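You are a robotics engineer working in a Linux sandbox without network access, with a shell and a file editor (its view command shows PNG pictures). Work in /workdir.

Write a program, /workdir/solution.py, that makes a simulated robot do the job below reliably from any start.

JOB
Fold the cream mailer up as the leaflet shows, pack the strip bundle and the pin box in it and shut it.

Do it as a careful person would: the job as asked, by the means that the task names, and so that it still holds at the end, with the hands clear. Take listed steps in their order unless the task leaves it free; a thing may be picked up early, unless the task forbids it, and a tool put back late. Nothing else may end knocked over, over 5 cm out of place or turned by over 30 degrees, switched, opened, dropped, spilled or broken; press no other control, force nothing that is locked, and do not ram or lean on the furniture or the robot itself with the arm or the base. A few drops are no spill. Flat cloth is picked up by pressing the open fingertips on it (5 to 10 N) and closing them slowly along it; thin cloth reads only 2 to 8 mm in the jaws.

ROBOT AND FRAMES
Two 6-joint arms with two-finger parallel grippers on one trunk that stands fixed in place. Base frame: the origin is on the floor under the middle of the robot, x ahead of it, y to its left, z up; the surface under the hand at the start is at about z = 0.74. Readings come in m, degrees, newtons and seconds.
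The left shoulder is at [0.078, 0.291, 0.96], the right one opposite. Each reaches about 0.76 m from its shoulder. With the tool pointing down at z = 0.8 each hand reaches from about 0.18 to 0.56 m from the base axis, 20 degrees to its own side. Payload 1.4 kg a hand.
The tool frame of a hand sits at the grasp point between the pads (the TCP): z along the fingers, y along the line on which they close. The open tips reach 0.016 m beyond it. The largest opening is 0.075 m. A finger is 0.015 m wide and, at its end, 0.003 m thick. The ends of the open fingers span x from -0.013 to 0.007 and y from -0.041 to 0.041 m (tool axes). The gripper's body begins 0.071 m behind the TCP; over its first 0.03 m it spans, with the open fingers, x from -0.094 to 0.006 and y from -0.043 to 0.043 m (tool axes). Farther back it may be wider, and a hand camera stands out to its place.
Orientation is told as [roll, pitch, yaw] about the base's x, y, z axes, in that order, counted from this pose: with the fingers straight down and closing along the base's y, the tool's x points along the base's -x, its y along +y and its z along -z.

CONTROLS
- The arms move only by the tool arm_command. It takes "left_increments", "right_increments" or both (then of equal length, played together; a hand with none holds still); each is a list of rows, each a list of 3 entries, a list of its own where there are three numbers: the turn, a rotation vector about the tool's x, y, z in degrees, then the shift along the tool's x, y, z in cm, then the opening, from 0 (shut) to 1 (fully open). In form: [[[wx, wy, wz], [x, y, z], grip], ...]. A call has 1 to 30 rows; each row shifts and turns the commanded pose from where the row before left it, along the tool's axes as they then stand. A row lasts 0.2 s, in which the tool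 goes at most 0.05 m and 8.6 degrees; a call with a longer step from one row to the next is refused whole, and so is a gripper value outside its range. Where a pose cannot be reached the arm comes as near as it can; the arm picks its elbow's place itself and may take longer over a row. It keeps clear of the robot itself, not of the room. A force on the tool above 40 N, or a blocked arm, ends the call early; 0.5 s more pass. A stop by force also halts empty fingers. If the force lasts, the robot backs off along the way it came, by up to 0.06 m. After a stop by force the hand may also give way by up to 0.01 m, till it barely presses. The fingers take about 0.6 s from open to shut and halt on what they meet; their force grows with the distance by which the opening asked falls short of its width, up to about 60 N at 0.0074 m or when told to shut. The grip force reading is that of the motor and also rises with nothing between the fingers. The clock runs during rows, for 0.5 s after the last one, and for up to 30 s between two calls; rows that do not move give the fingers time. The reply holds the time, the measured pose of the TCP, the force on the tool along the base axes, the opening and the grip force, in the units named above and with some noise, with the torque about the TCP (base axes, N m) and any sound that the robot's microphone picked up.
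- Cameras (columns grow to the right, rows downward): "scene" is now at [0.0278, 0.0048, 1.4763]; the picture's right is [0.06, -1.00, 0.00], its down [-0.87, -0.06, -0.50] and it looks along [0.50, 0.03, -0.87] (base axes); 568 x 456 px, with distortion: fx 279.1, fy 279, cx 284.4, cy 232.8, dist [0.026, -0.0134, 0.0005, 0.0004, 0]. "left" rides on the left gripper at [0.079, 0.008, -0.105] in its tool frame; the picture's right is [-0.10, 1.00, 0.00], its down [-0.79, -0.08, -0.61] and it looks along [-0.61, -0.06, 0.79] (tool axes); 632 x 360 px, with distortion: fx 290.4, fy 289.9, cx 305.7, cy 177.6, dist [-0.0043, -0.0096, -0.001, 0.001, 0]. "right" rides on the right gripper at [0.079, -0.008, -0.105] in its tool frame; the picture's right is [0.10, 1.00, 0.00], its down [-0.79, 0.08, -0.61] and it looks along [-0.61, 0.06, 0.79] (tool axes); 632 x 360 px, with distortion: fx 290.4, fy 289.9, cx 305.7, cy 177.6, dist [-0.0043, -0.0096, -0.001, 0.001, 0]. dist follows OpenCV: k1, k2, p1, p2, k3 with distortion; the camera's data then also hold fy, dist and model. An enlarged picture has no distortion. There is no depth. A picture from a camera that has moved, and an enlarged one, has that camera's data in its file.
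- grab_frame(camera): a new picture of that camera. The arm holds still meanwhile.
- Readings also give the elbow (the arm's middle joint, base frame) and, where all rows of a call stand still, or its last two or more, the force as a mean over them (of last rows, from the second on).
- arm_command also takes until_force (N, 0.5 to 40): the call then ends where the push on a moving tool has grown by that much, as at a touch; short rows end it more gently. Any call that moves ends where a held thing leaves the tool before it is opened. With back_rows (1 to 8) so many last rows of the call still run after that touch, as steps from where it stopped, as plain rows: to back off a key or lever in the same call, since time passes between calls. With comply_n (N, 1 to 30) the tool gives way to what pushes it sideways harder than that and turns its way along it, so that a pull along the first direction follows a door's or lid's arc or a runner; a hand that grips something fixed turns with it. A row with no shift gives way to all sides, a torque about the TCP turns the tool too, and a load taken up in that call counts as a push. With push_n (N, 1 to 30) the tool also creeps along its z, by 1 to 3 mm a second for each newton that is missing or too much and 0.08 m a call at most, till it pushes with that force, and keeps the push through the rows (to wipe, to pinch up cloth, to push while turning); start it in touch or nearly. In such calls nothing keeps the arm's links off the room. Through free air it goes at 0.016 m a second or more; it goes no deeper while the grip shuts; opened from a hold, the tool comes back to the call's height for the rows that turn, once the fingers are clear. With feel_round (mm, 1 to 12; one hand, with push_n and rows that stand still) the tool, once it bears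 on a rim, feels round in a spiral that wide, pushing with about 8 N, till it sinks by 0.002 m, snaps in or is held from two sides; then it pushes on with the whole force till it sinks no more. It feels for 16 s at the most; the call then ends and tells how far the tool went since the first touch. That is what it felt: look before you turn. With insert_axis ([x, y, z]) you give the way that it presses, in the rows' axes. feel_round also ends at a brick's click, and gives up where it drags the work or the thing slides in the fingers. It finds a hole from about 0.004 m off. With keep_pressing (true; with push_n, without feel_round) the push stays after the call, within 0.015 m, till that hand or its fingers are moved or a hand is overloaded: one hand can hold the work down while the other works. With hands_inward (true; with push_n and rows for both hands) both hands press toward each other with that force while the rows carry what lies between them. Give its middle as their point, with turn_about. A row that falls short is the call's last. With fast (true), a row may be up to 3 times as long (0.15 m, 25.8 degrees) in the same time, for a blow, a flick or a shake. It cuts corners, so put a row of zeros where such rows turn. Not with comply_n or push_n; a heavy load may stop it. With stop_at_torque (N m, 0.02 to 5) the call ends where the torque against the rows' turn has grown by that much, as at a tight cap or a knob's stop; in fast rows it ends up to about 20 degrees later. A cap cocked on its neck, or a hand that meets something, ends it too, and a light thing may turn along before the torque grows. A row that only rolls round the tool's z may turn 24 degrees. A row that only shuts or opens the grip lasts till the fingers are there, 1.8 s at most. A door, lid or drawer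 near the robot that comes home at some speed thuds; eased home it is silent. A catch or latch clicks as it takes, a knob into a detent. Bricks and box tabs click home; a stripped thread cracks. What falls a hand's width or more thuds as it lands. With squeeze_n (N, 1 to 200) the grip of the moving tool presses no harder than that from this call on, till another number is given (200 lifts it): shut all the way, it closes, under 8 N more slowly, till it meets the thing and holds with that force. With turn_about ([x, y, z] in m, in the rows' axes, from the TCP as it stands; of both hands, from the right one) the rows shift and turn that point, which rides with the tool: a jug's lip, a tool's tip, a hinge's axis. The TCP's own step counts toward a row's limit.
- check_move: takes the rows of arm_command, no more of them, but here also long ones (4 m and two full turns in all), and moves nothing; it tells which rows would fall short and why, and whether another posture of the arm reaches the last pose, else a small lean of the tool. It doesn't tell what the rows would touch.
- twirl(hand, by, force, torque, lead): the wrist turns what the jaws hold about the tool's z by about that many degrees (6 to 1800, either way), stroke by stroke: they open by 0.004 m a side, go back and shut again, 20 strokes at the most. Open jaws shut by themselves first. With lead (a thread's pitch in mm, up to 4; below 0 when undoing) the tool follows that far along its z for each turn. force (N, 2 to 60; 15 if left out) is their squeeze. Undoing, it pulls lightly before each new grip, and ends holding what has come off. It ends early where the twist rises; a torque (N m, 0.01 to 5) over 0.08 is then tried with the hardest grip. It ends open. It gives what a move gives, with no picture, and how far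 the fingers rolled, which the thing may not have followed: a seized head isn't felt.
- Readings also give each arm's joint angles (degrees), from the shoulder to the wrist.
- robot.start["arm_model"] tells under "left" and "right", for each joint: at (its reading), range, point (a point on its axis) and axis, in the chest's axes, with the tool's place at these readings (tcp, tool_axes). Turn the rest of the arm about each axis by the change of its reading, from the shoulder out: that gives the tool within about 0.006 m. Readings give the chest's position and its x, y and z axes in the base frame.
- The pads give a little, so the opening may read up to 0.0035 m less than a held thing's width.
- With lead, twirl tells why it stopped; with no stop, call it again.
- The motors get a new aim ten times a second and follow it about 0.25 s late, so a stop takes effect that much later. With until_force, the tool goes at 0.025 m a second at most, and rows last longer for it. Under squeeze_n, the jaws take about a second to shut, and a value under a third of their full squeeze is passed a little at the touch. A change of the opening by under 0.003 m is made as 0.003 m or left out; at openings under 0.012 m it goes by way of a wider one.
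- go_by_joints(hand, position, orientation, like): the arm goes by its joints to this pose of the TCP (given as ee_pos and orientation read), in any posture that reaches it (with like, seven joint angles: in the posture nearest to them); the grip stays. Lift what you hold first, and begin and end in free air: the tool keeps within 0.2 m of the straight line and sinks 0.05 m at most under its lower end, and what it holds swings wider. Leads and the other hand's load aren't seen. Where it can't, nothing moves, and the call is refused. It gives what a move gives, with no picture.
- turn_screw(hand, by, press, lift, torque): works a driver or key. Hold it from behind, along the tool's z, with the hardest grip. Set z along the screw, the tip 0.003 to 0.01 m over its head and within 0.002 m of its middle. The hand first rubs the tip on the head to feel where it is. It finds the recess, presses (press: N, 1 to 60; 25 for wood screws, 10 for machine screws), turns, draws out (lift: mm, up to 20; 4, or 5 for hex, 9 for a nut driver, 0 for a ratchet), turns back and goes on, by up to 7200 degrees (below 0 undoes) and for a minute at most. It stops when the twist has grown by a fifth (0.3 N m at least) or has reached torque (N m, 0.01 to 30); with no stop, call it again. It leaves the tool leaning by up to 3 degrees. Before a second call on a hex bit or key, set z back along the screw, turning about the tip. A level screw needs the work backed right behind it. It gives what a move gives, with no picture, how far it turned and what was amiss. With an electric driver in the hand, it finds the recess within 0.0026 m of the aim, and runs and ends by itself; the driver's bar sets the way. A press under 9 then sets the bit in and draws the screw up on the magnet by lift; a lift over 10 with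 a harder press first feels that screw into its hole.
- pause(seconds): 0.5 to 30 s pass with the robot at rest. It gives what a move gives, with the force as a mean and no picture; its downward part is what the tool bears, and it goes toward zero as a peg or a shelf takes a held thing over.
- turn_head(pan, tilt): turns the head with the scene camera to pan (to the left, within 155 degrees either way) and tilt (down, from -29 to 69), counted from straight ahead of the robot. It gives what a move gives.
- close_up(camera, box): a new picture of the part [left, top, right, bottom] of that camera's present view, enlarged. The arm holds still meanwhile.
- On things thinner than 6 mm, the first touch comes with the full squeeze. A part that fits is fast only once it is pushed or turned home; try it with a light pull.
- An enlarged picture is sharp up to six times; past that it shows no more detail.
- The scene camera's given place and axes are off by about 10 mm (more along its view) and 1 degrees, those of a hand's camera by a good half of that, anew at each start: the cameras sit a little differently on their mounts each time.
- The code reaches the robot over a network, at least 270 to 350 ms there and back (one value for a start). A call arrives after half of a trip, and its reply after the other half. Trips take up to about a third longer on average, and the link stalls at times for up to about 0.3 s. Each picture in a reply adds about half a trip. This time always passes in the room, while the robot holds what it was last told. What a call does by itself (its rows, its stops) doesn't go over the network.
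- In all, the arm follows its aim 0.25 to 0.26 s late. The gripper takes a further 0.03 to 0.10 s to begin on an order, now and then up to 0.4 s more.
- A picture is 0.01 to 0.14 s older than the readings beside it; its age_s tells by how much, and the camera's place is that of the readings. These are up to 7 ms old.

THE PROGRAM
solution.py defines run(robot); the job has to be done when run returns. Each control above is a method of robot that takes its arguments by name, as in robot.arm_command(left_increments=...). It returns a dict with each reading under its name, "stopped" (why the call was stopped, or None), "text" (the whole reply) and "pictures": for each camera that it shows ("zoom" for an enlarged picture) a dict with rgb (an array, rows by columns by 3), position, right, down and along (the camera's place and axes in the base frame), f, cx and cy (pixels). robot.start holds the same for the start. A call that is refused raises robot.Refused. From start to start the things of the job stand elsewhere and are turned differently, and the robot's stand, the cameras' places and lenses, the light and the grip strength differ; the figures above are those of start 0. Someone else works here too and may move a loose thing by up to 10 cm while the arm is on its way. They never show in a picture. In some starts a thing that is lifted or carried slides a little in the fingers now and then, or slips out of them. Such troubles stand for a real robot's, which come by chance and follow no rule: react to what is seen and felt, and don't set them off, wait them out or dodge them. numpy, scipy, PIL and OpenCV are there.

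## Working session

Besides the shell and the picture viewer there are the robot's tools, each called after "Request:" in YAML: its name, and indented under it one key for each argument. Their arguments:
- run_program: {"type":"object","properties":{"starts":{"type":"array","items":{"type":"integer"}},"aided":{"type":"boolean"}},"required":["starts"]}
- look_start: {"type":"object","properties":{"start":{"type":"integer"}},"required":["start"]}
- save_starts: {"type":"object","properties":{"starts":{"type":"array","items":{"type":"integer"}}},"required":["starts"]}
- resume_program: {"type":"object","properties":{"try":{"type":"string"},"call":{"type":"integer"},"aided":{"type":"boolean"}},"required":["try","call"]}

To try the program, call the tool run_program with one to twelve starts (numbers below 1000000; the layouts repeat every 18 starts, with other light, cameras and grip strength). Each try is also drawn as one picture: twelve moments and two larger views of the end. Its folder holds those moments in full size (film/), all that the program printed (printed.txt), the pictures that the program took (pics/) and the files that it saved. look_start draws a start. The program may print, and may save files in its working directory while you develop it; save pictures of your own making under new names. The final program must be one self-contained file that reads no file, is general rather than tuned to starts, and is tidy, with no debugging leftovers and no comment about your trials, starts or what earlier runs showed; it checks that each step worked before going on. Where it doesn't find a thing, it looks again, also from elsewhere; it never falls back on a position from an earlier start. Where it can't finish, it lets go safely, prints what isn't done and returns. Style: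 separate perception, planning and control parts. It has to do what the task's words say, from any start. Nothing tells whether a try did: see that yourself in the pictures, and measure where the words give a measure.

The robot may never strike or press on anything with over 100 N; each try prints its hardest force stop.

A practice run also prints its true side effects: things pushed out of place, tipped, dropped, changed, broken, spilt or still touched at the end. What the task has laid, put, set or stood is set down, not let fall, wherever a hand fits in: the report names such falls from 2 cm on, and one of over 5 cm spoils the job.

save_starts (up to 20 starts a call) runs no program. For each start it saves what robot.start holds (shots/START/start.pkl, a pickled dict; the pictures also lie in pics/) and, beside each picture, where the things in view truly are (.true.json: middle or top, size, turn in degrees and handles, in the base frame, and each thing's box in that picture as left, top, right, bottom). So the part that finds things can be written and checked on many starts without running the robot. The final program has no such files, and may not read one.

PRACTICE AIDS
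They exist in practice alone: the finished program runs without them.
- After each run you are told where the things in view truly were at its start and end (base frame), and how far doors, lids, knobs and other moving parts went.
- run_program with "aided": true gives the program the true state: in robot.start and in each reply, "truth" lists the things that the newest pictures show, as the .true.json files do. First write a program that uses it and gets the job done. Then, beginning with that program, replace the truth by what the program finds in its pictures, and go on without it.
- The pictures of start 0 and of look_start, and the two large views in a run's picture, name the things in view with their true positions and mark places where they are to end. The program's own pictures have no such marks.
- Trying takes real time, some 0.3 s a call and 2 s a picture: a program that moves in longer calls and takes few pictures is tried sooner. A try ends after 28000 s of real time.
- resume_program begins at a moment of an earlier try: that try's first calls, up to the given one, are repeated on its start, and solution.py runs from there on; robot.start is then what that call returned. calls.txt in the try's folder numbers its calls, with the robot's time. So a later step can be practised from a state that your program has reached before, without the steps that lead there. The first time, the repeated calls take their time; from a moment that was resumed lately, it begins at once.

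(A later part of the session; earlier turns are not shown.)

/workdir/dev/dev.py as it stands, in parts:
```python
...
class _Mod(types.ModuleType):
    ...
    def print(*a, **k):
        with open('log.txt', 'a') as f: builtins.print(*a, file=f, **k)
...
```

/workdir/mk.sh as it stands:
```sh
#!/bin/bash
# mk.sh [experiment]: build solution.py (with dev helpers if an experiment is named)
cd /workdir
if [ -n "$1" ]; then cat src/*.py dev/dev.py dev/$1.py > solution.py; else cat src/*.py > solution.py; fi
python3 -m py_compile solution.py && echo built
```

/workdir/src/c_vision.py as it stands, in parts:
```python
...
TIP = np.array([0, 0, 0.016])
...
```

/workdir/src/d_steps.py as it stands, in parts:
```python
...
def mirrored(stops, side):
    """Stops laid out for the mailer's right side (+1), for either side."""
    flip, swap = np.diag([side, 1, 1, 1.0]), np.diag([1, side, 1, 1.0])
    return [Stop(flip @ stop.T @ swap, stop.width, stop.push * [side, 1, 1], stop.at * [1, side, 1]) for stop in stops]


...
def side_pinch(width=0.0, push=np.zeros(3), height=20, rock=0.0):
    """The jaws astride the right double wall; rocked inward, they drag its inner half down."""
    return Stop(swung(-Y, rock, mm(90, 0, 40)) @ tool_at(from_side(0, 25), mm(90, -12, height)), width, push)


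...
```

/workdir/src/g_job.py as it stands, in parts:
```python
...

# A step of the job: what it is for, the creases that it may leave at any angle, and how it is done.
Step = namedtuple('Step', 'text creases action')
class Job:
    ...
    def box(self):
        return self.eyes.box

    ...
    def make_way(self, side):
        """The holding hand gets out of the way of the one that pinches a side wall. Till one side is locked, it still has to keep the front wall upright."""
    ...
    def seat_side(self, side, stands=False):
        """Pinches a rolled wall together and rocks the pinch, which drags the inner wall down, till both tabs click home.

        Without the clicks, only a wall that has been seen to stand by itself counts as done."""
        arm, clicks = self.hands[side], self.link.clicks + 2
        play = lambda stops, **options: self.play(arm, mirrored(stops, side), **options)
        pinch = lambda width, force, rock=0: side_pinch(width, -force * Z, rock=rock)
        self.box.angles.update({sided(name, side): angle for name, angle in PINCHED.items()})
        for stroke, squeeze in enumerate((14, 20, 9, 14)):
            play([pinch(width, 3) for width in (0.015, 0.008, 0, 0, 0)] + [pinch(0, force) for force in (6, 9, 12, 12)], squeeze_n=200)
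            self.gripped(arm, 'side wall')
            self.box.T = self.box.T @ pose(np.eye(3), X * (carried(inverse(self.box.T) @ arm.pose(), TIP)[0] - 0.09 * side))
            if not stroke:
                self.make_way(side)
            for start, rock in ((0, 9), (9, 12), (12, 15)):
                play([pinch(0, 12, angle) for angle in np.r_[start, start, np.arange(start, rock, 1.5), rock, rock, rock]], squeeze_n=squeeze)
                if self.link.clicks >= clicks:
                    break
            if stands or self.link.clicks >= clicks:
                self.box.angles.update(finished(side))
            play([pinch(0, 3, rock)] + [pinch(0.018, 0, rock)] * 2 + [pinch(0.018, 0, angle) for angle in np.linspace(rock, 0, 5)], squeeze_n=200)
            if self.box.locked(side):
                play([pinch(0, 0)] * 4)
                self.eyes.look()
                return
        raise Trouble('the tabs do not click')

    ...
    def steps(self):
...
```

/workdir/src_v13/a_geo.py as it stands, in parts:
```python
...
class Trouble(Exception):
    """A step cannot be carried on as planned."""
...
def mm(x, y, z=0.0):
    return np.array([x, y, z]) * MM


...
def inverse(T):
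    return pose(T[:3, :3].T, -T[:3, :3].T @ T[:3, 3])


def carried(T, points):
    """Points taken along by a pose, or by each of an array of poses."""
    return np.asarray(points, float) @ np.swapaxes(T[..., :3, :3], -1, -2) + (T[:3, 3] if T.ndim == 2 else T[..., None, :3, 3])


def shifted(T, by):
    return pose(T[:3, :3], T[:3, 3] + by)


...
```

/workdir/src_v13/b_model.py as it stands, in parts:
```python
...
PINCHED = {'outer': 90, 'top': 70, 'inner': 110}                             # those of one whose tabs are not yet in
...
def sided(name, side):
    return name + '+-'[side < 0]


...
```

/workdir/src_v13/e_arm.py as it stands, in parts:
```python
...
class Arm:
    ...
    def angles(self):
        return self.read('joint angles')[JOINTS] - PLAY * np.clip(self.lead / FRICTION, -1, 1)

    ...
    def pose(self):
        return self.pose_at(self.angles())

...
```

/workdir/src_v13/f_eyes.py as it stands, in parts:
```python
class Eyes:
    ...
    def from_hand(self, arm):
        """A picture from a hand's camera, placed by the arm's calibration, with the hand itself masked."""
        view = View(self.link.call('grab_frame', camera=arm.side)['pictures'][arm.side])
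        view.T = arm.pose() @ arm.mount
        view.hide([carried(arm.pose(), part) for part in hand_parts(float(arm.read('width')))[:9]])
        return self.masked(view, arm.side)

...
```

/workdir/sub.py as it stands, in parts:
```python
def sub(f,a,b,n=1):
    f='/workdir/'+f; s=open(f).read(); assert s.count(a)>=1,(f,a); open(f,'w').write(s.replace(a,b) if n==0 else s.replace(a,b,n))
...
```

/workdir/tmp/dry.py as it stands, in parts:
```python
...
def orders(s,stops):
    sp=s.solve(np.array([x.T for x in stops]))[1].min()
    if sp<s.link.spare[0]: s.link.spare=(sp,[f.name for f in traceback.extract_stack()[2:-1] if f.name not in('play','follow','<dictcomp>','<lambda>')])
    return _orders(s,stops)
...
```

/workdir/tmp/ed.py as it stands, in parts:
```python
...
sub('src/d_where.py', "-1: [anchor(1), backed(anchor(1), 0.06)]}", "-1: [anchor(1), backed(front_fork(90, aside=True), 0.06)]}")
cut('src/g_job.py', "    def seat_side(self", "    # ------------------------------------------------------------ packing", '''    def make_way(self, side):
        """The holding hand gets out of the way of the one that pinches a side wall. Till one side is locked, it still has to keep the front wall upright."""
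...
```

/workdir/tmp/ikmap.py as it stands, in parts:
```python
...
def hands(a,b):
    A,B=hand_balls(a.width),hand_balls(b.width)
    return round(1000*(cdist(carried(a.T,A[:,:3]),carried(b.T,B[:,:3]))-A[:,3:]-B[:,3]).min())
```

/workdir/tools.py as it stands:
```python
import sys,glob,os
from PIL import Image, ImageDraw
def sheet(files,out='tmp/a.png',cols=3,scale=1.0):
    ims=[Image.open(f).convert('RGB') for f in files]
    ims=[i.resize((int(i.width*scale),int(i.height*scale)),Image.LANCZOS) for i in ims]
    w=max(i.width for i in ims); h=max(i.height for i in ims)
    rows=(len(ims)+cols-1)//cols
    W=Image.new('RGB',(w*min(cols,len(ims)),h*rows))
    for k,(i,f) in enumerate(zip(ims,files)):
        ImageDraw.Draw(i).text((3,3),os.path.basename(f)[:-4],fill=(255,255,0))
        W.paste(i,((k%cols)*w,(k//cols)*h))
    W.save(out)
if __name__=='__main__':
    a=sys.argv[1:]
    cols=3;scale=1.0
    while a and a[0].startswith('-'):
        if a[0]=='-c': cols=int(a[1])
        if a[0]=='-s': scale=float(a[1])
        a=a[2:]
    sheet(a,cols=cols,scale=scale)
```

```bash
cd /workdir; for r in runs/087_start* runs/086_start*; do echo -n "$r "; grep -h 'cal right' $r/log.txt | tr -s ' ' | cut -c1-100;  sed -n '/^--- 7 /,/^--- 8 /p' $r/log.txt | grep -m1 -A1 'roll_sid' | sed -E 's/ +/ /g; s/ (wing[+-]|lid|tuck|top-|outer-|inner-|ear_b-|ear_f\+|ear_b\+|outer\+|front|back)=-?[0-9]+\b//g; s/<lambda>//; s/\] \[[-0-9. ]+\] F/] F/' | cut -d'|' -f1 | tail -1; done; grep -n 'truly\|left_gripper_force\|right_gripper_force' runs/087_start54/printed.txt | head -3; sed -n 1,5p runs/087_start54/calls.txt
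```

```text
runs/087_start54  cal right [-0.1 0.1 -0.5 -2.2 0.3 0.8] [ -0.7 -0.1 -0. -19. -15.4 2.6]
171 r  miss [-6.1 0. -6.8] F [2.6 5.4 9. ] w 0.0086 g 34.7 top+=70 inner+=110 
runs/087_start55  cal right [ 0.1 0.7 -0.1 2.2 0.3 1.5] [-1.1 -0.8 0. -3.2 5. 1.3]
173 r  miss [-3.9 0.5 -1.3] F [ 2.4 2.9 11.9] w 0.0086 g 51.1 top+=73 inner+=107 
runs/087_start58  cal right [-0.3 0.4 0.6 -1. 0.2 -4. ] [-0.1 -0.1 -0.1 0.2 10.2 4.2]
190 r  miss [-5.4 2.8 -5.1] F [0.6 4.6 9.6] w 0.0087 g 31.3 top+=74 inner+=106 
runs/087_start62  cal right [-0. -0.1 0.9 0.2 0.2 2.3] [-1.2 -0.8 0. 10.5 0.1 5.2]
178 r  miss [-4.5 -0.4 -3.4] F [ 2.3 4.8 10.6] w 0.0084 g 56.4 top+=69 inner+=111 
runs/087_start63  cal right [-0.8 0.3 0.2 -0.8 -3.1 -2.6] [-0.8 -0.2 -0.2 3.9 3.1 3.2]
145 r  miss [-3.9 0.4 0.4] F [-1.9 0.5 10.9] w 0.0086 g 42.9 top+=69 inner+=111 
runs/087_start64  cal right [-0.2 1. -0.9 2.6 -0.2 0.2] [ -0.4 -1.1 -0.1 3.8 -3. -12.8]
173 r  miss [-6. 8. -0.9] F [ 0.5 3.1 10.9] w 0.0084 g 57.4 top+=73 inner+=107 
runs/087_start65  cal right [-0.2 -0.2 0.6 3.5 0.4 2.5] [-0.6 -0.2 -0. 17.4 5.8 -2.1]
142 r  miss [-5.2 1.2 -0.1] F [-1.1 -1.1 8.6] w 0.0083 g 51.0 top+=69 inner+=111 
runs/087_start66  cal right [-0.2 0.8 0.1 1.1 -4.4 1.8] [-0.7 0. -0. 5.8 -8.7 7.2]
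158 r  miss [-3.9 -1.9 -0.9] F [ 1.9 6.2 12.7] w 0.0085 g 50.9 top+=69 inner+=111 
runs/087_start69  cal right [-0.1 0.5 -0.3 2.6 0.2 1. ] [-0.7 -0. -0. 3.3 3.9 4.3]
192 r  miss [-6. 1.2 -6.1] F [-1.8 -0.9 9.5] w 0.0087 g 19.4 top+=68 inner+=112 
runs/087_start70  cal right [-0.1 0.3 0.2 -2.1 1. 0.9] [ -0.7 -0.3 -0. -12.7 -3.2 2.8]
183 r  miss [-5.2 1.4 -2.5] F [-1.5 0. 8.7] w 0.0083 g 55.0 top+=69 inner+=111 
runs/086_start38  cal right [ 0.3 0.6 -0.3 1.4 2.1 -2.9] [ -0.4 -0.4 0.1 -16.2 -5.4 -1.2]
174 r  miss [-5.8 3.7 0.3] F [ 1.5 3.7 10.4] w 0.0085 g 59.1 top+=71 inner+=109 
runs/086_start39  cal right [-0.8 0.6 0.1 1.7 0.1 -0.2] [-0.7 -0.2 -0.2 -7.5 -8. 2.8]
145 r  miss [-5.9 1.6 -1.8] F [ 1.3 4.4 10.5] w 0.0085 g 56.1 top+=73 inner+=107 
runs/086_start42  cal right [ 0.5 -0. 0.1 -1.1 0.2 -0.8] [ -0.7 -0.5 0.1 -17. 2.7 -0.1]
171 r  miss [-2.1 0.9 0.2] F [-3.7 -3.7 9.8] w 0.0085 g 50.7 top+=74 inner+=107 
runs/086_start43  cal right [ 1.6 2. -1.6 2.8 3.9 -0.4] [ -0.3 -0.9 0.3 23.1 -18.6 0.1]
166 r  miss [-5.5 2.4 -0.4] F [ 0.6 4.2 10.7] w 0.0084 g 53.9 top+=71 inner+=110 
runs/086_start45  cal right [-0.2 0.6 0.4 -1.4 -3.2 -2.5] [-0.8 -0.1 -0. 1.3 -2.5 7.8]
154 r  miss [-5.3 -1.7 1. ] F [-2.1 -2. 12.3] w 0.0086 g 54.4 top+=73 inner+=107 
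runs/086_start49  cal right [-0.5 0.1 0.6 -0.4 1. -3.1] [ -0.6 -0.2 -0.1 -18.5 5.1 2.3]
147 r  miss [-6. 0.4 -8. ] F [-3.9 -1.8 8.9] w 0.0084 g 55.8 top+=69 inner+=111 
runs/086_start50  cal right [ 0. 0.2 0.7 -0.1 -0.6 -1.7] [-0. -0. 0. 4.4 -6.3 -0.9]
155 r  miss [-2.6 2.8 -0.2] F [ 2.2 6.6 10.9] w 0.0084 g 50.7 top+=70 inner+=110 
runs/086_start52  cal right [ 0.1 0.1 0. -2. 0.9 0.6] [ -0.4 -0.2 0. -14.9 6.7 -1.6]
270 r  miss [-7.9 0.3 -6.7] F [-0.2 2.2 9.9] w 0.0084 g 54.9 top+=70 inner+=110 
runs/086_start53  cal right [-0.6 -0.8 1.5 -1.6 0.8 -1. ] [ -0.1 0.1 -0.1 -12.8 13.7 -2.6]
152 r  miss [-3.5 0. 2.6] F [-0.7 0.5 11.3] w 0.0086 g 50.7 top+=70 inner+=110 
runs/086_start59  cal right [-0.5 0.2 0.7 0.2 -0.2 0. ] [-0.1 -0. -0.1 -1.7 4.6 -0.4]
137 r  miss [-3.5 2. -1.5] F [ 2.6 5. 10.5] w 0.0084 g 51.1 top+=72 inner+=109 
1 3.1 s arm_command
2 6.0 s arm_command
3 7.5 s turn_head
4 7.8 s grab_frame
5 8.5 s close_up
```

```bash
cd /workdir; cat pic.py ck.sh; ls runs/087_start54/pics | tr '\n' ' ' | cut -c1-1500; ./ck.sh 087_start54
```

```text
"""pic.py run call.. : the pictures taken at or next after these calls -> tmp/a.png"""
import sys,glob,re
from tools import sheet
def pics(run):
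    d=glob.glob(f'/workdir/runs/{run}*')[0]
    calls=[int(l.split()[0]) for l in open(d+'/calls.txt') if re.search('close_up|grab_frame',l)]
    files=[f for f in sorted(glob.glob(d+'/pics/*.png'),key=lambda f:int(f.split('/')[-1].split('_')[0])) if '/000_' not in f]
    return list(zip(calls[-len(files):],files))
if __name__=='__main__':
    a=sys.argv[1:]; s=1.0
    if a[0]=='-s': s=float(a[1]); a=a[2:]
    out=[]
    for x in a:
        if not x.isdigit() or x[0]=='0': P=pics(x); continue
        c,f=next(p for p in P if p[0]>=int(x)); print(c,f); out.append(f)
    sheet(out,cols=min(len(out),2 if len(out) in(2,4) else 3),scale=s)
#!/bin/bash
# ck.sh: checkpoints of the newest run as resume call numbers
cd /workdir; for d in runs/$(ls runs | tail -1 | cut -d_ -f1)_*; do echo $d $(grep "== checkpoint" $d/log.txt | sed 's/== checkpoint //; s/ [^ ]*pkl$//; s/ call //') " first call: $(head -1 $d/calls.txt)  pauses: $(grep pause $d/calls.txt | tail -12 | cut -d' ' -f1 | tr '\n' ' ')"; done
000_left.json 000_left.png 000_right.json 000_right.png 000_scene.json 000_scene.png 005_scene.json 005_scene.png 006_zoom.json 006_zoom.png 010_left.json 010_left.png 011_left.json 011_left.png 013_left.json 013_left.png 016_left.json 016_left.png 018_left.json 018_left.png 021_left.json 021_left.png 023_left.json 023_left.png 026_zoom.json 026_zoom.png 031_zoom.json 031_zoom.png 032_left.json 032_left.png 037_zoom.json 037_zoom.png 038_left.json 038_left.png 041_zoom.json 041_zoom.png 042_left.json 042_left.png 047_zoom.json 047_zoom.png 048_left.json 048_left.png 051_zoom.json 051_zoom.png 052_left.json 052_left.png 056_zoom.json 056_zoom.png 057_left.json 057_left.png 063_right.json 063_right.png 064_right.json 064_right.png 066_right.json 066_right.png 069_right.json 069_right.png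 071_right.json 071_right.png 074_right.json 074_right.png 077_zoom.json 077_zoom.png 080_zoom.json 080_zoom.png 081_left.json 081_left.png 090_zoom.json 090_zoom.png 091_left.json 091_left.png 100_zoom.json 100_zoom.png 101_left.json 101_left.png 110_zoom.json 110_zoom.png 111_left.json 111_left.png 115_zoom.json 115_zoom.png 116_left.json 116_left.png 124_zoom.json 124_zoom.png 125_left.json 125_left.png 134_zoom.json 134_zoom.png 135_left.json 135_left.png 137_zoom.json 137_zoom.png 138_left.json 138_left.png 143_zoom.json 143_zoom.png 150_zoom.json 150_zoom.png 152_zoom.json 152_zoom.png 153_left.json 153_left.png 157_zoom.json 157_zoom.png 158_left.json 158_left.png 162_zoom.json 162_zoom.p
runs/087_start54 0:6 1:22 2:47 3:62 4:90 5:126 6:152  first call: 1 3.1 s arm_command  pauses: 62 69 77 85 90 97 105 119 126 140 148 152 
runs/087_start55 0:6 1:20 2:59 3:78 4:98 5:130 6:156 7:179 8:203 9:225 10:243 11:258 12:273 13:284 14:299 15:312  first call: 1 2.9 s arm_command  pauses: 203 225 243 258 271 273 280 284 295 299 308 312 
runs/087_start58 0:6 1:22 2:62 3:81 4:109 5:145 6:170 7:196 8:220 9:242 10:260  first call: 1 2.7 s arm_command  pauses: 124 138 145 158 166 170 196 208 216 220 242 260 
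runs/087_start62 0:6 1:22 2:61 3:80 4:100 5:136 6:161 7:185 8:209 9:231 10:250 11:265 12:280 13:291 14:306 15:319  first call: 1 2.5 s arm_command  pauses: 209 231 250 265 278 280 287 291 302 306 315 319 
runs/087_start63 0:6 1:22 2:31 3:49 4:69 5:103 6:129 7:151 8:174 9:195 10:214 11:229 12:244 13:255 14:270 15:283  first call: 1 2.7 s arm_command  pauses: 174 195 214 229 242 244 251 255 266 270 279 283 
runs/087_start64 0:6 1:22 2:45 3:64 4:92 5:128 6:154 7:179 8:202 9:223 10:241 11:256 12:271 13:282 14:303 15:316  first call: 1 3.1 s arm_command  pauses: 223 241 256 269 271 278 282 293 299 303 312 316 
runs/087_start65 0:6 1:22 2:30 3:49 4:69 5:101 6:126 7:148 8:171 9:192 10:210 11:225 12:240 13:251 14:266 15:279  first call: 1 3.7 s arm_command  pauses: 171 192 210 225 238 240 247 251 262 266 275 279 
runs/087_start66 0:6 1:22 2:38 3:57 4:77 5:111 6:138 7:164 8:187 9:208 10:227 11:242 12:257 13:268 14:288 15:301  first call: 1 2.9 s arm_command  pauses: 208 227 242 255 257 264 268 279 284 288 297 301 
runs/087_start69 0:6 1:22 2:76 3:94 4:114 5:150 6:176 7:199 8:222 9:243 10:262 11:277 12:292 13:303 14:318 15:331  first call: 1 3.2 s arm_command  pauses: 222 243 262 277 290 292 299 303 314 318 327 331 
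runs/087_start70 0:6 1:23 2:52 3:71 4:105 5:141 6:167 7:190 8:213 9:234 10:252 11:267 12:282 13:293 14:313 15:326  first call: 1 2.9 s arm_command  pauses: 234 252 267 280 282 289 293 304 309 313 322 326 
```

```bash
cd /workdir; for r in runs/086_start{49,52}; do echo $r; sed -n '/^--- 7 /,/^--- 8 /p' $r/log.txt | sed -n '/roll_sid/,$p' | grep -v '^==\|^---\|look' | sed -E 's/ +/ /g; s/ (wing[+-]|lid|tuck|top-|outer-|inner-|ear_b-|ear_f\+|ear_b\+|outer\+)=-?[0-9]+\b//g; s/<lambda>//' | cut -c1-170 | head -8; done; python3 pic.py 087_start54 168 192
```

```text
runs/086_start49
146 r roll_sid miss [-3.4 0.9 -4.7] [-0.4 0.7 0.1] F [0.5 0.5 2.6] w 0.0209 g 0.2 front=88 back=85 top+=80 inner+=88 | [0.388, 0.21, 0.744] -78.0 t1
147 r  miss [-6. 0.4 -8. ] [0.1 0.9 0.2] F [-3.9 -1.8 8.9] w 0.0084 g 55.8 front=88 back=85 top+=69 inner+=111 | [0.388, 0.212, 0.744] -77.0 t2
148 l make_way miss [-5.9 1. -3.7] [-0. 0.9 -0.4] F [ 0.4 -2.3 5.4] w 0.0022 g 56.2 front=90 back=85 top+=68 inner+=112 | [0.388, 0.211, 0.743] -77.0 t1
149 r  miss [-5.9 1.8 -8. ] [ 1.5 2.2 -1. ] F [-4.9 -8.9 10.7] w 0.0114 g 17.7 front=91 back=85 top+=77 inner+=104 | [0.388, 0.211, 0.741] -77.0 t0
 # 150 heard: click, click
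150 r  miss [-6.1 2.4 -8.6] [ 2. 2.7 -1.5] F [-3. -7.2 11.1] w 0.0134 g 17.6 front=91 back=85 top+=80 inner+=101 | [0.388, 0.211, 0.741] -77.0 t0
151 r  miss [-0.7 -0.8 -3.5] [-0.4 0.2 0.1] F [ 3.7 5.8 -1.5] w 0.018 g 0.1 front=91 back=88 top+=79 inner+=100 | [0.387, 0.211, 0.742] -77.0 t0
152 r  miss [-1.5 0.8 -4.3] [0.3 0. 0.2] F [-0.7 0.8 0.2] w 0.0086 g 55.4 front=91 back=88 top+=80 inner+=101 | [0.387, 0.211, 0.742] -77.0 t0
runs/086_start52
269 r roll_sid miss [-6.6 0.6 -4.2] [0. 1.6 0.2] F [-2.7 -4. 2.7] w 0.0207 g 0.2 front=86 back=85 top+=79 inner+=90 | [0.376, 0.198, 0.745] -77.0 t3
270 r  miss [-7.9 0.3 -6.7] [-0. 1.5 0.6] F [-0.2 2.2 9.9] w 0.0084 g 54.9 front=87 back=85 top+=70 inner+=110 | [0.376, 0.2, 0.745] -77.0 t2
271 l make_way miss [-4.1 0.7 -6. ] [ 0.1 0.4 -0.5] F [1.4 1.1 2.9] w 0.0021 g 54.9 front=89 back=85 top+=70 inner+=110 | [0.378, 0.199, 0.744] -77.0 t2
272 r  miss [-8.5 1.1 -8.7] [ 1.6 3.3 -1.5] F [-4.3 -9.1 11.7] w 0.0118 g 17.4 front=90 back=85 top+=78 inner+=103 | [0.377, 0.2, 0.742] -78.0 t1
 # 273 heard: click, click
273 r  miss [-8.7 1.6 -8.5] [ 1.9 3.5 -1.7] F [ 1.3 -0.4 11.4] w 0.0139 g 18.3 front=90 back=85 top+=80 inner+=101 | [0.377, 0.2, 0.742] -78.0 t0
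274 r  miss [-3. 2.7 -4.9] [0.5 0.4 0.4] F [ 0.1 0.9 -0.2] w 0.0177 g 0.5 front=90 back=88 top+=79 inner+=100 | [0.378, 0.205, 0.743] -77.0 t1
275 r  miss [-4.4 3.8 -4.5] [0.6 0.6 0.8] F [-0.6 3.2 0.3] w 0.0087 g 55.2 front=90 back=88 top+=80 inner+=100 | [0.377, 0.203, 0.743] -77.0 t1
168 /workdir/runs/087_start54/pics/202_right.png
192 /workdir/runs/087_start54/pics/229_zoom.png
```

View /workdir/tmp/a.png

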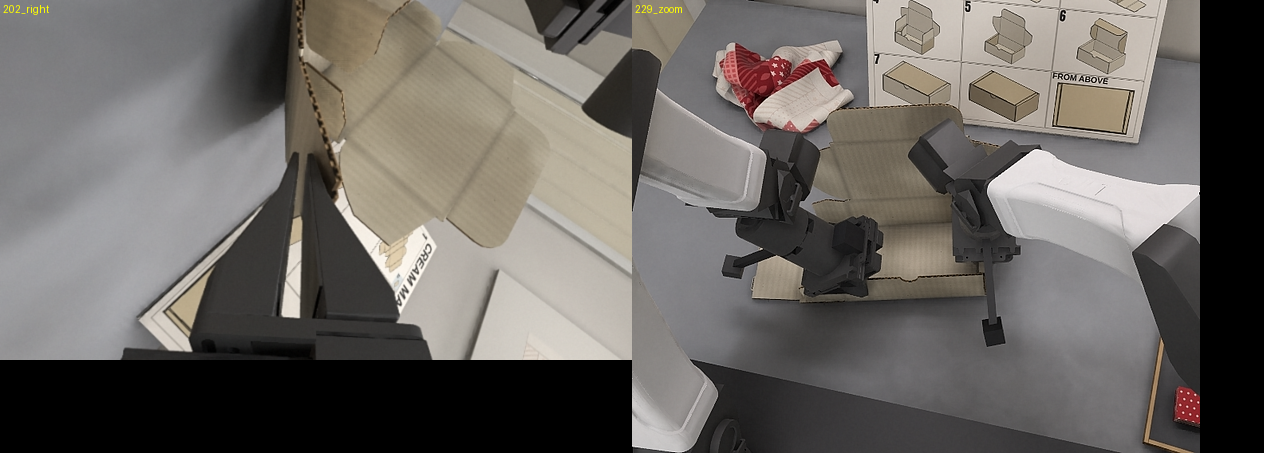

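```bash
cd /workdir; python3 - <<'E'
from sub import *
sub('src/g_job.py',"""        pinch = lambda width, force, rock=0: side_pinch(width, -force * Z, rock=rock)
""","""        pinch = lambda width, force, rock=0: side_pinch(width, -force * Z, height, rock)
""")
sub('src/g_job.py',"for stroke, squeeze in enumerate((14, 20, 9, 14)):","for stroke, (squeeze, height) in enumerate(STROKES):")
sub('src/g_job.py',"# A step of the job:","# The tries at seating a side wall's tabs: the squeeze (N) and the fingertips' height (mm).\nSTROKES = [(14, 20), (14, 27), (20, 33), (9, 24)]\n\n# A step of the job:")
E
cat > dev/e1.py <<'E'
def run(robot):
    STROKES[:] = [(14, 20), (14, 27), (14, 33), (14, 38)]
    steps(robot, 7, verbose=range(99), retry=False)
E
./mk.sh e1
```

```text
built
```

Request:
resume_program:
  try: "087_start54"
  call: 152
  aided: true

```text
start 54: the program ran to its end; ended at 480 s after 41 calls; force stops 0; side effects: kit box front is still touched; kit box right inner is still touched; picture: runs/088_start54/film.png
truly, at the start (base frame, m): cream mailer middle [0.307, 0.161, 0.741], turned -86.0 degrees; strip bundle middle [0.25, -0.2, 0.756], turned 88.0 degrees; cream mailer inside top [0.311, 0.161, 0.743], turned -86.0 degrees; pin box middle [0.34, -0.203, 0.756], turned 81.0 degrees; cream mailer back wall middle [0.393, 0.167, 0.741], turned to -0.0 degrees (shut 90.0, open 0.0); cream mailer left back ear middle [0.384, 0.281, 0.741], turned to 0.0 degrees (shut 90.0, open 0.0); cream mailer lid middle [0.477, 0.172, 0.741], turned to -0.0 degrees (shut 90.0, open 0.0); cream mailer left outer wall middle [0.299, 0.284, 0.741], turned to -0.0 degrees (shut 90.0, open 0.0); cream mailer right back ear middle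 [0.399, 0.052, 0.741], turned to 0.0 degrees (shut 90.0, open 0.0); cream mailer front wall middle [0.221, 0.156, 0.741], turned to 0.0 degrees (shut 90.0, open 0.0); cream mailer right outer wall middle [0.315, 0.038, 0.741], turned to -0.0 degrees (shut 90.0, open 0.0); cream mailer left wall top middle [0.297, 0.317, 0.741], turned to 0.0 degrees (shut 90.0, open 0.0); cream mailer left lid wing middle [0.471, 0.276, 0.741], turned to 0.0 degrees (shut 90.0, open 0.0); cream mailer right lid wing middle [0.484, 0.069, 0.741], turned to 0.0 degrees (shut 90.0, open 0.0); cream mailer left front ear middle [0.215, 0.27, 0.741], turned to -0.0 degrees (shut 90.0, open 0.0); cream mailer right wall top middle [0.317, 0.006, 0.741], turned to 0.0 degrees (shut 90.0, open 0.0)
truly, at the end (base frame, m): cream mailer middle [0.376, 0.207, 0.744], turned -77.0 degrees; strip bundle middle [0.25, -0.2, 0.756], turned 88.0 degrees; cream mailer inside top [0.38, 0.208, 0.746], turned -77.0 degrees; pin box middle [0.34, -0.203, 0.756], turned 81.0 degrees; cream mailer right front ear middle [0.367, 0.113, 0.774], turned to 89.5 degrees (shut 90.0, open 0.0); cream mailer right outer wall middle [0.397, 0.117, 0.777], turned to 89.8 degrees (shut 90.0, open 0.0); cream mailer right inner wall middle [0.396, 0.124, 0.779], turned to 107.6 degrees (shut 90.0, open 0.0); cream mailer right wall top middle [0.396, 0.121, 0.807], turned to 69.1 degrees (shut 90.0, open 0.0); cream mailer left front ear middle [0.296, 0.307, 0.769], turned to 0.1 degrees (shut 90.0, open 0.0); cream mailer right back ear middle [0.43, 0.128, 0.778], turned to 89.7 degrees (shut 90.0, open 0.0); cream mailer front wall middle [0.322, 0.195, 0.773], turned to 91.4 degrees (shut 90.0, open 0.0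); cream mailer left outer wall middle [0.348, 0.326, 0.742], turned to 2.1 degrees (shut 90.0, open 0.0); cream mailer left wall top middle [0.341, 0.358, 0.742], turned to 1.2 degrees (shut 90.0, open 0.0); cream mailer right lid wing middle [0.465, 0.124, 0.862], turned to 1.2 degrees (shut 90.0, open 0.0); cream mailer back wall middle [0.434, 0.221, 0.774], turned to 84.1 degrees (shut 90.0, open 0.0); cream mailer left back ear middle [0.413, 0.333, 0.768], turned to -12.4 degrees (shut 90.0, open 0.0)
truly, parts that move: cream mailer back wall turns from 90 (shut) to 0 (open) degrees: -0 at the start, -0.1 to 148.7 on the way, 84.1 at the end; cream mailer left back ear turns from 90 (shut) to 0 (open) degrees: 0 at the start, -29.3 to 12.9 on the way, -12.4 at the end; cream mailer lid turns from 90 (shut) to 0 (open) degrees: -0 at the start, -0.6 to 14.6 on the way, 0.5 at the end; cream mailer left outer wall turns from 90 (shut) to 0 (open) degrees: -0 at the start, -0 to 2.6 on the way, 2.1 at the end; cream mailer right back ear turns from 90 (shut) to 0 (open) degrees: 0 at the start, -13.1 to 155.9 on the way, 89.7 at the end; cream mailer front wall turns from 90 (shut) to 0 (open) degrees: 0 at the start, 0 to 99.6 on the way, 91.4 at the end; cream mailer right outer wall turns from 90 (shut) to 0 (open) degrees: -0 at the start, -0 to 90.3 on the way, 89.8 at the end; cream mailer left wall top turns from 90 (shut) to 0 (open) degrees: 0 at the start, 0 to 3.1 on the way, 1.2 at the end
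```

```bash
cd /workdir; cat > seat.sh <<'E'
#!/bin/bash
cd /workdir; sed -n '/roll_sid/,$p' runs/$(ls runs | tail -1)/log.txt | grep -v '^==\|^---' | sed -E 's/ +/ /g; s/ (wing[+-]|lid|tuck|top-|outer-|inner-|ear_b-|ear_f\+|ear_b\+|outer\+)=-?[0-9]+\b//g; s/<lambda>//' | cut -c1-${1:-170}
E
chmod +x seat.sh; ./seat.sh
```

```text
 19 r roll_sid miss [-4.5 -0.1 -6.1] [-0.3 0.9 0.3] F [-1.6 -1.9 2.5] w 0.0212 g 0.7 front=88 back=85 top+=81 inner+=87 | [0.376, 0.204, 0.743] -77.0 t1
 20 r  miss [ -7. -1.5 -10.4] [-0.4 1. 0.2] F [-0.1 3.4 7.1] w 0.0085 g 41.3 front=89 back=85 top+=68 inner+=112 | [0.375, 0.205, 0.743] -77.0 t1
 21 l make_way miss [-9.5 -0.3 -3.8] [-0.1 1.4 -0.5] F [ 1.5 -0.8 4.8] w 0.0022 g 60.3 front=91 back=85 top+=68 inner+=112 | [0.377, 0.204, 0.742] -77.0 t0
 22 r  miss [ -7.8 -0.6 -10.4] [ 1.5 3. -1.5] F [-2.4 -8.3 9.9] w 0.0115 g 12.9 front=91 back=85 top+=68 inner+=112 | [0.377, 0.204, 0.741] -77.0 t0
 23 r  miss [ -7.7 -0.6 -10.9] [ 1.9 3.3 -2.1] F [-1.9 -8.3 10.7] w 0.0137 g 16.6 front=91 back=85 top+=68 inner+=112 | [0.377, 0.204, 0.741] -77.0 t0
 24 r  miss [ -8.1 -0.7 -11.5] [ 1.9 3.5 -2.3] F [-1.4 -7.5 11.8] w 0.0164 g 17.1 front=91 back=85 top+=67 inner+=113 | [0.377, 0.204, 0.741] -77.0 t0
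 25 r  miss [-2.6 2.9 -2.7] [0.3 0.5 0.3] F [ 4.4 8.7 -2.5] w 0.018 g 0.3 front=91 back=85 top+=69 inner+=104 | [0.377, 0.205, 0.744] -77.0 t1
 26 r  miss [-10.6 -3.8 -14.9] [-0.8 2.2 0.2] F [-3.1 -0.6 4.9] w 0.0085 g 60.1 front=91 back=85 top+=70 inner+=110 | [0.376, 0.204, 0.741] -78.0 t0
 27 r  miss [-10.6 -0.8 -14.9] [ 1.5 3.6 -1.9] F [ 0.5 -0.6 8.3] w 0.0113 g 13.9 front=91 back=85 top+=69 inner+=111 | [0.376, 0.204, 0.741] -78.0 t0
 28 r  miss [-10.9 -1.3 -15.7] [ 1.5 3.9 -2.4] F [ 0.4 -4.5 8.6] w 0.0137 g 18.1 front=91 back=85 top+=68 inner+=112 | [0.376, 0.204, 0.741] -77.0 t0
 29 r  miss [-11. -1.6 -15.7] [ 1.4 4.2 -2.5] F [-1.2 -6.6 9.7] w 0.0166 g 15.5 front=91 back=85 top+=67 inner+=113 | [0.376, 0.204, 0.741] -77.0 t0
 30 r  miss [-3.8 4.4 -3.4] [0.5 0.3 0.6] F [ 4.3 9.8 -1.9] w 0.0184 g 0.7 front=91 back=84 top+=69 inner+=104 | [0.378, 0.206, 0.745] -77.0 t2
 31 r  miss [ -9.7 -2.5 -15.4] [-1. 1.7 0.3] F [0.8 2.1 2.1] w 0.0085 g 60.2 front=91 back=84 top+=70 inner+=110 | [0.376, 0.203, 0.743] -78.0 t1
 32 r  miss [-12. -1.5 -17.9] [ 1.3 3.9 -2.1] F [-0.9 -5.5 8.1] w 0.0113 g 13.7 front=91 back=84 top+=69 inner+=111 | [0.375, 0.204, 0.741] -78.0 t0
 33 r  miss [-11.7 -1.6 -18.6] [ 1.7 4.2 -2.5] F [-3.1 -8.3 8.9] w 0.0133 g 17.6 front=91 back=84 top+=68 inner+=112 | [0.376, 0.204, 0.741] -78.0 t0
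 34 r  miss [-11.4 -1.7 -18. ] [ 1.5 4.2 -2.7] F [ 2. -1.4 9.6] w 0.016 g 14.7 front=91 back=84 top+=68 inner+=112 | [0.376, 0.205, 0.741] -77.0 t0
 35 r  miss [-4. 4.9 -2.6] [0.5 0.7 0.6] F [ 3.8 7.5 -1.9] w 0.0176 g 0.8 front=91 back=84 top+=67 inner+=105 | [0.378, 0.207, 0.746] -76.0 t3
 36 r  miss [-10.4 -1.8 -15.1] [-0.8 1.9 0.2] F [0.6 4.4 2. ] w 0.0086 g 60.6 front=91 back=84 top+=70 inner+=110 | [0.375, 0.204, 0.743] -78.0 t1
 37 r  miss [-12.2 -2.4 -17.2] [ 0.9 3.7 -2.2] F [-1.5 -5.3 9.1] w 0.0115 g 14.3 front=91 back=84 top+=69 inner+=111 | [0.375, 0.204, 0.741] -78.0 t0
 38 r  miss [-12. -2.2 -17.2] [ 1.1 4. -2.5] F [-2. -8.6 9.2] w 0.0133 g 17.2 front=91 back=84 top+=69 inner+=111 | [0.375, 0.205, 0.741] -78.0 t0
 39 r  miss [-10.8 -2.3 -16.7] [ 1.1 4.1 -2.4] F [3.1 0.7 9.4] w 0.0158 g 13.9 front=91 back=84 top+=68 inner+=112 | [0.375, 0.206, 0.741] -77.0 t0
 40 r  miss [-6.5 0.6 -9.1] [-0.2 1. 0.3] F [ 3.7 6.4 -3.7] w 0.0178 g 0.4 front=91 back=84 top+=69 inner+=108 | [0.376, 0.207, 0.744] -77.0 t2
TROUBLE the tabs do not click ['steps:2201', 'roll_side:1820', 'seat_side:1858']
 front=91 back=84 top+=69 inner+=108 | [0.376, 0.207, 0.744] -77.0 t2 [0.0022, 0.0178]
```

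```bash
cd /workdir; cat > dev/e1.py <<'E'
def seat(self, side, stands=False):
    arm, clicks = self.hands[side], self.link.clicks + 2
    play = lambda stops, **options: self.play(arm, mirrored(stops, side), **options)
    pinch = lambda width, force, rock=0, y=0: (lambda s: s._replace(T=shifted(s.T, mm(0, y))))(side_pinch(width, -force * Z, height, rock))
    self.box.angles.update({sided(name, side): angle for name, angle in PINCHED.items()})
    for stroke, (kind, squeeze, height, y) in enumerate([('rock', 14, 22, 0), ('rock', 7, 22, 0), ('push', 4, 30, 0), ('rock', 14, 22, 20), ('rock', 40, 22, 0)]):
        print('STROKE', kind, squeeze, height, y)
        play([pinch(width, 0, 0, y) for width in (0.015, 0.008, 0, 0, 0, 0, 0)], squeeze_n=200)
        play([pinch(0, force, 0, y) for force in (3, 6, 9, 12, 12)])
        self.box.T = self.box.T @ pose(np.eye(3), X * (carried(inverse(self.box.T) @ arm.pose(), TIP)[0] - 0.09 * side))
        if not stroke:
            self.make_way(side)
            self.eyes.from_hand(self.left); self.eyes.from_hand(self.right)
        rock = 0
        if kind == 'rock':
            for start, rock in ((0, 9), (9, 15)):
                play([pinch(0, 12, angle, y) for angle in np.r_[start, start, np.arange(start, rock, 1.5), rock, rock, rock]], squeeze_n=squeeze)
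                if self.link.clicks >= clicks: return
        else:
            play([pinch(0, 0)] * 3 + [pinch(0.012, 0)] * 3)
            play([pinch(0, 0)] * 9, squeeze_n=squeeze)
            for f in (6, 12, 18):
                play([pinch(0, f)] * 4)
                if self.link.clicks >= clicks: return
        play([pinch(0, 3, rock, y)] + [pinch(0.018, 0, rock, y)] * 2 + [pinch(0.018, 0, angle, y) for angle in np.linspace(rock, 0, 5)], squeeze_n=200)
    raise Trouble('the tabs do not click')
Job.seat_side = seat
def run(robot):
    steps(robot, 7, verbose=range(99), retry=False)
E
./mk.sh e1; for r in runs/0{7,8}*_start{0,18,36}; do echo $r; grep -m1 -A6 'r roll_sid' $r/log.txt 2>/dev/null | grep -o 'heard.*\|back=[0-9]*\|top+=[0-9]*' | tr '\n' ' '; echo; done
```

```text
built
runs/077_start0

runs/079_start18

runs/07*_start36

runs/08*_start0

runs/08*_start18

runs/082_start36
back=84 top+=87 back=84 top+=68 back=84 top+=68 back=84 top+=77 heard: click, click back=84 top+=80 back=88 top+=78 
```

Request:
resume_program:
  try: "087_start54"
  call: 152
  aided: true

```text
start 54: the program ran to its end; ended at 478 s after 40 calls; force stops 0; side effects: kit box front is still touched; kit box right side is still touched; kit box right inner is still touched; picture: runs/089_start54/film.png
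truly, at the start (base frame, m): cream mailer middle [0.307, 0.161, 0.741], turned -86.0 degrees; strip bundle middle [0.25, -0.2, 0.756], turned 88.0 degrees; cream mailer inside top [0.311, 0.161, 0.743], turned -86.0 degrees; pin box middle [0.34, -0.203, 0.756], turned 81.0 degrees; cream mailer back wall middle [0.393, 0.167, 0.741], turned to -0.0 degrees (shut 90.0, open 0.0); cream mailer left back ear middle [0.384, 0.281, 0.741], turned to 0.0 degrees (shut 90.0, open 0.0); cream mailer lid middle [0.477, 0.172, 0.741], turned to -0.0 degrees (shut 90.0, open 0.0); cream mailer left outer wall middle [0.299, 0.284, 0.741], turned to -0.0 degrees (shut 90.0, open 0.0); cream mailer right back ear middle [0.399, 0.052, 0.741], turned to 0.0 degrees (shut 90.0, open 0.0); cream mailer front wall middle [0.221, 0.156, 0.741], turned to 0.0 degrees (shut 90.0, open 0.0); cream mailer right outer wall middle [0.315, 0.038, 0.741], turned to -0.0 degrees (shut 90.0, open 0.0); cream mailer left wall top middle [0.297, 0.317, 0.741], turned to 0.0 degrees (shut 90.0, open 0.0); cream mailer left lid wing middle [0.471, 0.276, 0.741], turned to 0.0 degrees (shut 90.0, open 0.0); cream mailer right lid wing middle [0.484, 0.069, 0.741], turned to 0.0 degrees (shut 90.0, open 0.0); cream mailer left front ear middle [0.215, 0.27, 0.741], turned to -0.0 degrees (shut 90.0, open 0.0); cream mailer right wall top middle [0.317, 0.006, 0.741], turned to 0.0 degrees (shut 90.0, open 0.0)
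truly, at the end (base frame, m): cream mailer middle [0.376, 0.203, 0.741], turned -78.0 degrees; strip bundle middle [0.25, -0.2, 0.756], turned 88.0 degrees; cream mailer inside top [0.38, 0.204, 0.743], turned -78.0 degrees; cream mailer right front ear middle [0.364, 0.108, 0.769], turned to 89.5 degrees (shut 90.0, open 0.0); cream mailer right outer wall middle [0.395, 0.111, 0.771], turned to 89.7 degrees (shut 90.0, open 0.0); cream mailer right inner wall middle [0.394, 0.118, 0.773], turned to 99.8 degrees (shut 90.0, open 0.0); cream mailer right wall top middle [0.395, 0.115, 0.801], turned to 80.6 degrees (shut 90.0, open 0.0); cream mailer left front ear middle [0.298, 0.304, 0.77], turned to 0.1 degrees (shut 90.0, open 0.0); cream mailer right back ear middle [0.426, 0.121, 0.771], turned to 89.5 degrees (shut 90.0, open 0.0); cream mailer front wall middle [0.321, 0.191, 0.771], turned to 91.3 degrees (shut 90.0, open 0.0); cream mailer left outer wall middle [0.351, 0.323, 0.742], turned to 0.9 degrees (shut 90.0, open 0.0); cream mailer left wall top middle [0.344, 0.355, 0.743], turned to 1.2 degrees (shut 90.0, open 0.0); cream mailer back wall middle [0.432, 0.215, 0.771], turned to 87.8 degrees (shut 90.0, open 0.0); cream mailer right lid wing middle [0.456, 0.114, 0.856], turned to 1.0 degrees (shut 90.0, open 0.0); cream mailer left back ear middle [0.414, 0.328, 0.769], turned to -12.4 degrees (shut 90.0, open 0.0); cream mailer left inner wall middle [0.337, 0.387, 0.744], turned to 1.2 degrees (shut 90.0, open 0.0)
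truly, parts that move: cream mailer back wall turns from 90 (shut) to 0 (open) degrees: -0 at the start, -0 to 87.8 on the way, 87.8 at the end; cream mailer left back ear turns from 90 (shut) to 0 (open) degrees: 0 at the start, -13 to 0 on the way, -12.4 at the end; cream mailer lid turns from 90 (shut) to 0 (open) degrees: -0 at the start, -0 to 0.5 on the way, 0.5 at the end; cream mailer left outer wall turns from 90 (shut) to 0 (open) degrees: -0 at the start, -0 to 2.6 on the way, 0.9 at the end; cream mailer right back ear turns from 90 (shut) to 0 (open) degrees: 0 at the start, 0 to 91.7 on the way, 89.5 at the end; cream mailer front wall turns from 90 (shut) to 0 (open) degrees: 0 at the start, 0 to 91.4 on the way, 91.3 at the end; cream mailer right outer wall turns from 90 (shut) to 0 (open) degrees: -0 at the start, -0 to 90.4 on the way, 89.7 at the end; cream mailer left wall top turns from 90 (shut) to 0 (open) degrees: 0 at the start, 0 to 3 on the way, 1.2 at the end
```

```bash
cd /workdir; ./seat.sh
```

```text
 19 r roll_sid miss [-5.8 -1. -4.9] [-0.5 0.9 0.5] F [-3.6 -7.3 1.3] w 0.0212 g 0.5 front=88 back=85 top+=81 inner+=87 | [0.376, 0.203, 0.743] -78.0 t1
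STROKE rock 14 22 0
 20 r  miss [-4.4 0.3 -5.4] [-0.1 0.6 0.2] F [ 1.8 4.2 -2. ] w 0.0088 g 17.0 front=88 back=85 top+=69 inner+=111 | [0.376, 0.205, 0.743] -77.0 t1
 21 r  miss [-6.1 -1.6 -7.7] [-0.4 0.8 0.3] F [-0.3 2.1 9.5] w 0.0088 g 16.8 front=88 back=85 top+=69 inner+=111 | [0.376, 0.205, 0.743] -77.0 t1
 22 l make_way miss [-8.1 -0.9 -4.1] [-0.1 1.1 -0.6] F [ 0.9 -0.1 5.8] w 0.0022 g 59.5 front=91 back=85 top+=72 inner+=109 | [0.377, 0.204, 0.742] -77.0 t0
 25 r  miss [-7.7 -0.5 -8.5] [ 1. 2.8 -1.3] F [-2.5 -6.7 11.4] w 0.0117 g 15.1 front=91 back=85 top+=76 inner+=105 | [0.377, 0.204, 0.741] -77.0 t0
 26 r  miss [-8. -0.8 -9.7] [ 1.4 3.3 -2. ] F [-1.5 -5.5 11.5] w 0.0164 g 16.6 front=91 back=85 top+=79 inner+=101 | [0.377, 0.204, 0.741] -77.0 t0
 27 r  miss [-3.7 3.9 -3.3] [0.4 0.3 0.6] F [ 4.2 8. -1.9] w 0.0184 g 0.4 front=91 back=85 top+=69 inner+=102 | [0.378, 0.205, 0.744] -77.0 t1
STROKE rock 7 22 0
 28 r  miss [-4.9 0.4 -4.9] [-0. 0.6 0.6] F [ 3. 6.4 -0.4] w 0.0088 g 24.8 front=91 back=85 top+=68 inner+=112 | [0.377, 0.204, 0.743] -77.0 t1
 29 r  miss [-7.6 -1.3 -9.2] [-0.4 1.2 0.6] F [-1.4 -0.1 7.9] w 0.0088 g 24.3 front=91 back=85 top+=68 inner+=112 | [0.377, 0.204, 0.741] -78.0 t0
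 30 r  miss [ -8. -0.4 -10.9] [ 1.2 3.2 -1.4] F [-2.2 -4.3 9.2] w 0.0119 g 7.5 front=91 back=85 top+=75 inner+=105 | [0.377, 0.205, 0.741] -77.0 t0
 31 r  miss [ -7.6 0.2 -10.9] [ 1.8 2.9 -1.8] F [-1.4 -6.4 10.6] w 0.0166 g 11.0 front=91 back=85 top+=77 inner+=104 | [0.377, 0.205, 0.741] -77.0 t0
 32 r  miss [-1.3 -0.6 -3.6] [-0.7 0.2 0.3] F [ 2.6 6.2 -1.6] w 0.0176 g 0.1 front=91 back=85 top+=75 inner+=104 | [0.378, 0.206, 0.744] -77.0 t1
STROKE push 4 30 0
 33 r  miss [-2.9 0.6 -9.7] [-0.3 0.6 0.6] F [ 0.3 0.7 -1.1] w 0.0086 g 58.9 front=91 back=85 top+=76 inner+=105 | [0.378, 0.204, 0.744] -77.0 t1
 34 r  miss [ -6.9 -2.9 -15.3] [-1. 1.3 0.3] F [1.7 3.8 3.2] w 0.0085 g 58.6 front=91 back=85 top+=76 inner+=104 | [0.377, 0.204, 0.742] -78.0 t0
 35 r  miss [-1. 1.4 -4.3] [0.3 0.2 0.3] F [ 1.4 3.7 -1.6] w 0.0115 g 0.1 front=91 back=85 top+=76 inner+=103 | [0.377, 0.204, 0.742] -78.0 t0
 36 r  miss [-0.7 1.3 -3.9] [0.4 0.3 0.4] F [ 1.8 2.1 -0.3] w 0.0094 g 6.6 front=91 back=85 top+=76 inner+=104 | [0.377, 0.204, 0.742] -78.0 t0
 37 r  miss [-1.5 0.2 -5.7] [0.3 0.4 0.4] F [2.7 5.6 2.8] w 0.0094 g 6.7 front=91 back=85 top+=76 inner+=104 | [0.376, 0.203, 0.741] -78.0 t0
 38 r  miss [-2.8 -1.1 -6.9] [0. 0.7 0.5] F [1.9 4.1 6.4] w 0.0094 g 7.0 front=91 back=85 top+=77 inner+=104 | [0.376, 0.203, 0.741] -78.0 t0
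 # 39 heard: click, click
 39 r  miss [-10.3 -3.4 -19.2] [0.1 2.2 0.4] F [2.8 3. 7.7] w 0.0099 g 5.7 front=91 back=88 top+=81 inner+=100 | [0.376, 0.203, 0.741] -78.0 t0
END front=91 back=88 top+=81 inner+=100 | [0.376, 0.203, 0.741] -78.0 t0 478.0
```

```bash
cd /workdir; cat > dev/e1.py <<'E'
def seat(self, side, stands=False):
    arm, clicks = self.hands[side], self.link.clicks + 2
    play = lambda stops, **options: self.play(arm, mirrored(stops, side), **options)
    pinch = lambda width, force, rock=0: side_pinch(width, -force * Z, height, rock)
    self.box.angles.update({sided(name, side): angle for name, angle in PINCHED.items()})
    for stroke, (kind, squeeze, height, lean) in enumerate([('old', 14, 20, 0), ('push', 4, 34, 0), ('push', 4, 34, 7), ('rock', 10, 22, 0), ('push', 4, 34, 0), ('push', 7, 34, 7)]):
        print('STROKE', kind, squeeze, height, lean)
        if kind == 'old':
            play([pinch(width, 3) for width in (0.015, 0.008, 0, 0, 0)] + [pinch(0, force) for force in (6, 9, 12, 12)], squeeze_n=200)
        elif kind == 'rock':
            play([pinch(width, 0) for width in (0.015, 0.008, 0, 0, 0, 0, 0)] + [pinch(0, force) for force in (3, 6, 9, 12, 12)], squeeze_n=squeeze)
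        else:
            play([pinch(width, 0, lean) for width in (0.018, 0.015, 0.012, 0, 0, 0, 0, 0, 0, 0)], squeeze_n=squeeze)
        self.box.T = self.box.T @ pose(np.eye(3), X * (carried(inverse(self.box.T) @ arm.pose(), TIP)[0] - 0.09 * side))
        if not stroke:
            self.make_way(side)
        rock = lean
        if kind != 'push':
            for start, rock in ((0, 9), (9, 15)):
                play([pinch(0, 12, angle) for angle in np.r_[start, start, np.arange(start, rock, 1.5), rock, rock, rock]], squeeze_n=squeeze)
                if self.link.clicks >= clicks: return
        else:
            for f in (8, 14, 20):
                play([pinch(0, f - 3, lean)] + [pinch(0, f, lean)] * 3)
                if self.link.clicks >= clicks: return
        play([pinch(0, 3, rock)] + [pinch(0.018, 0, rock)] * 2 + [pinch(0.018, 0, angle) for angle in np.linspace(rock, 0, 5)], squeeze_n=200)
    raise Trouble('the tabs do not click')
Job.seat_side = seat
def run(robot):
    steps(robot, 7, verbose=range(99), retry=False)
E
./mk.sh e1
```

```text
built
```

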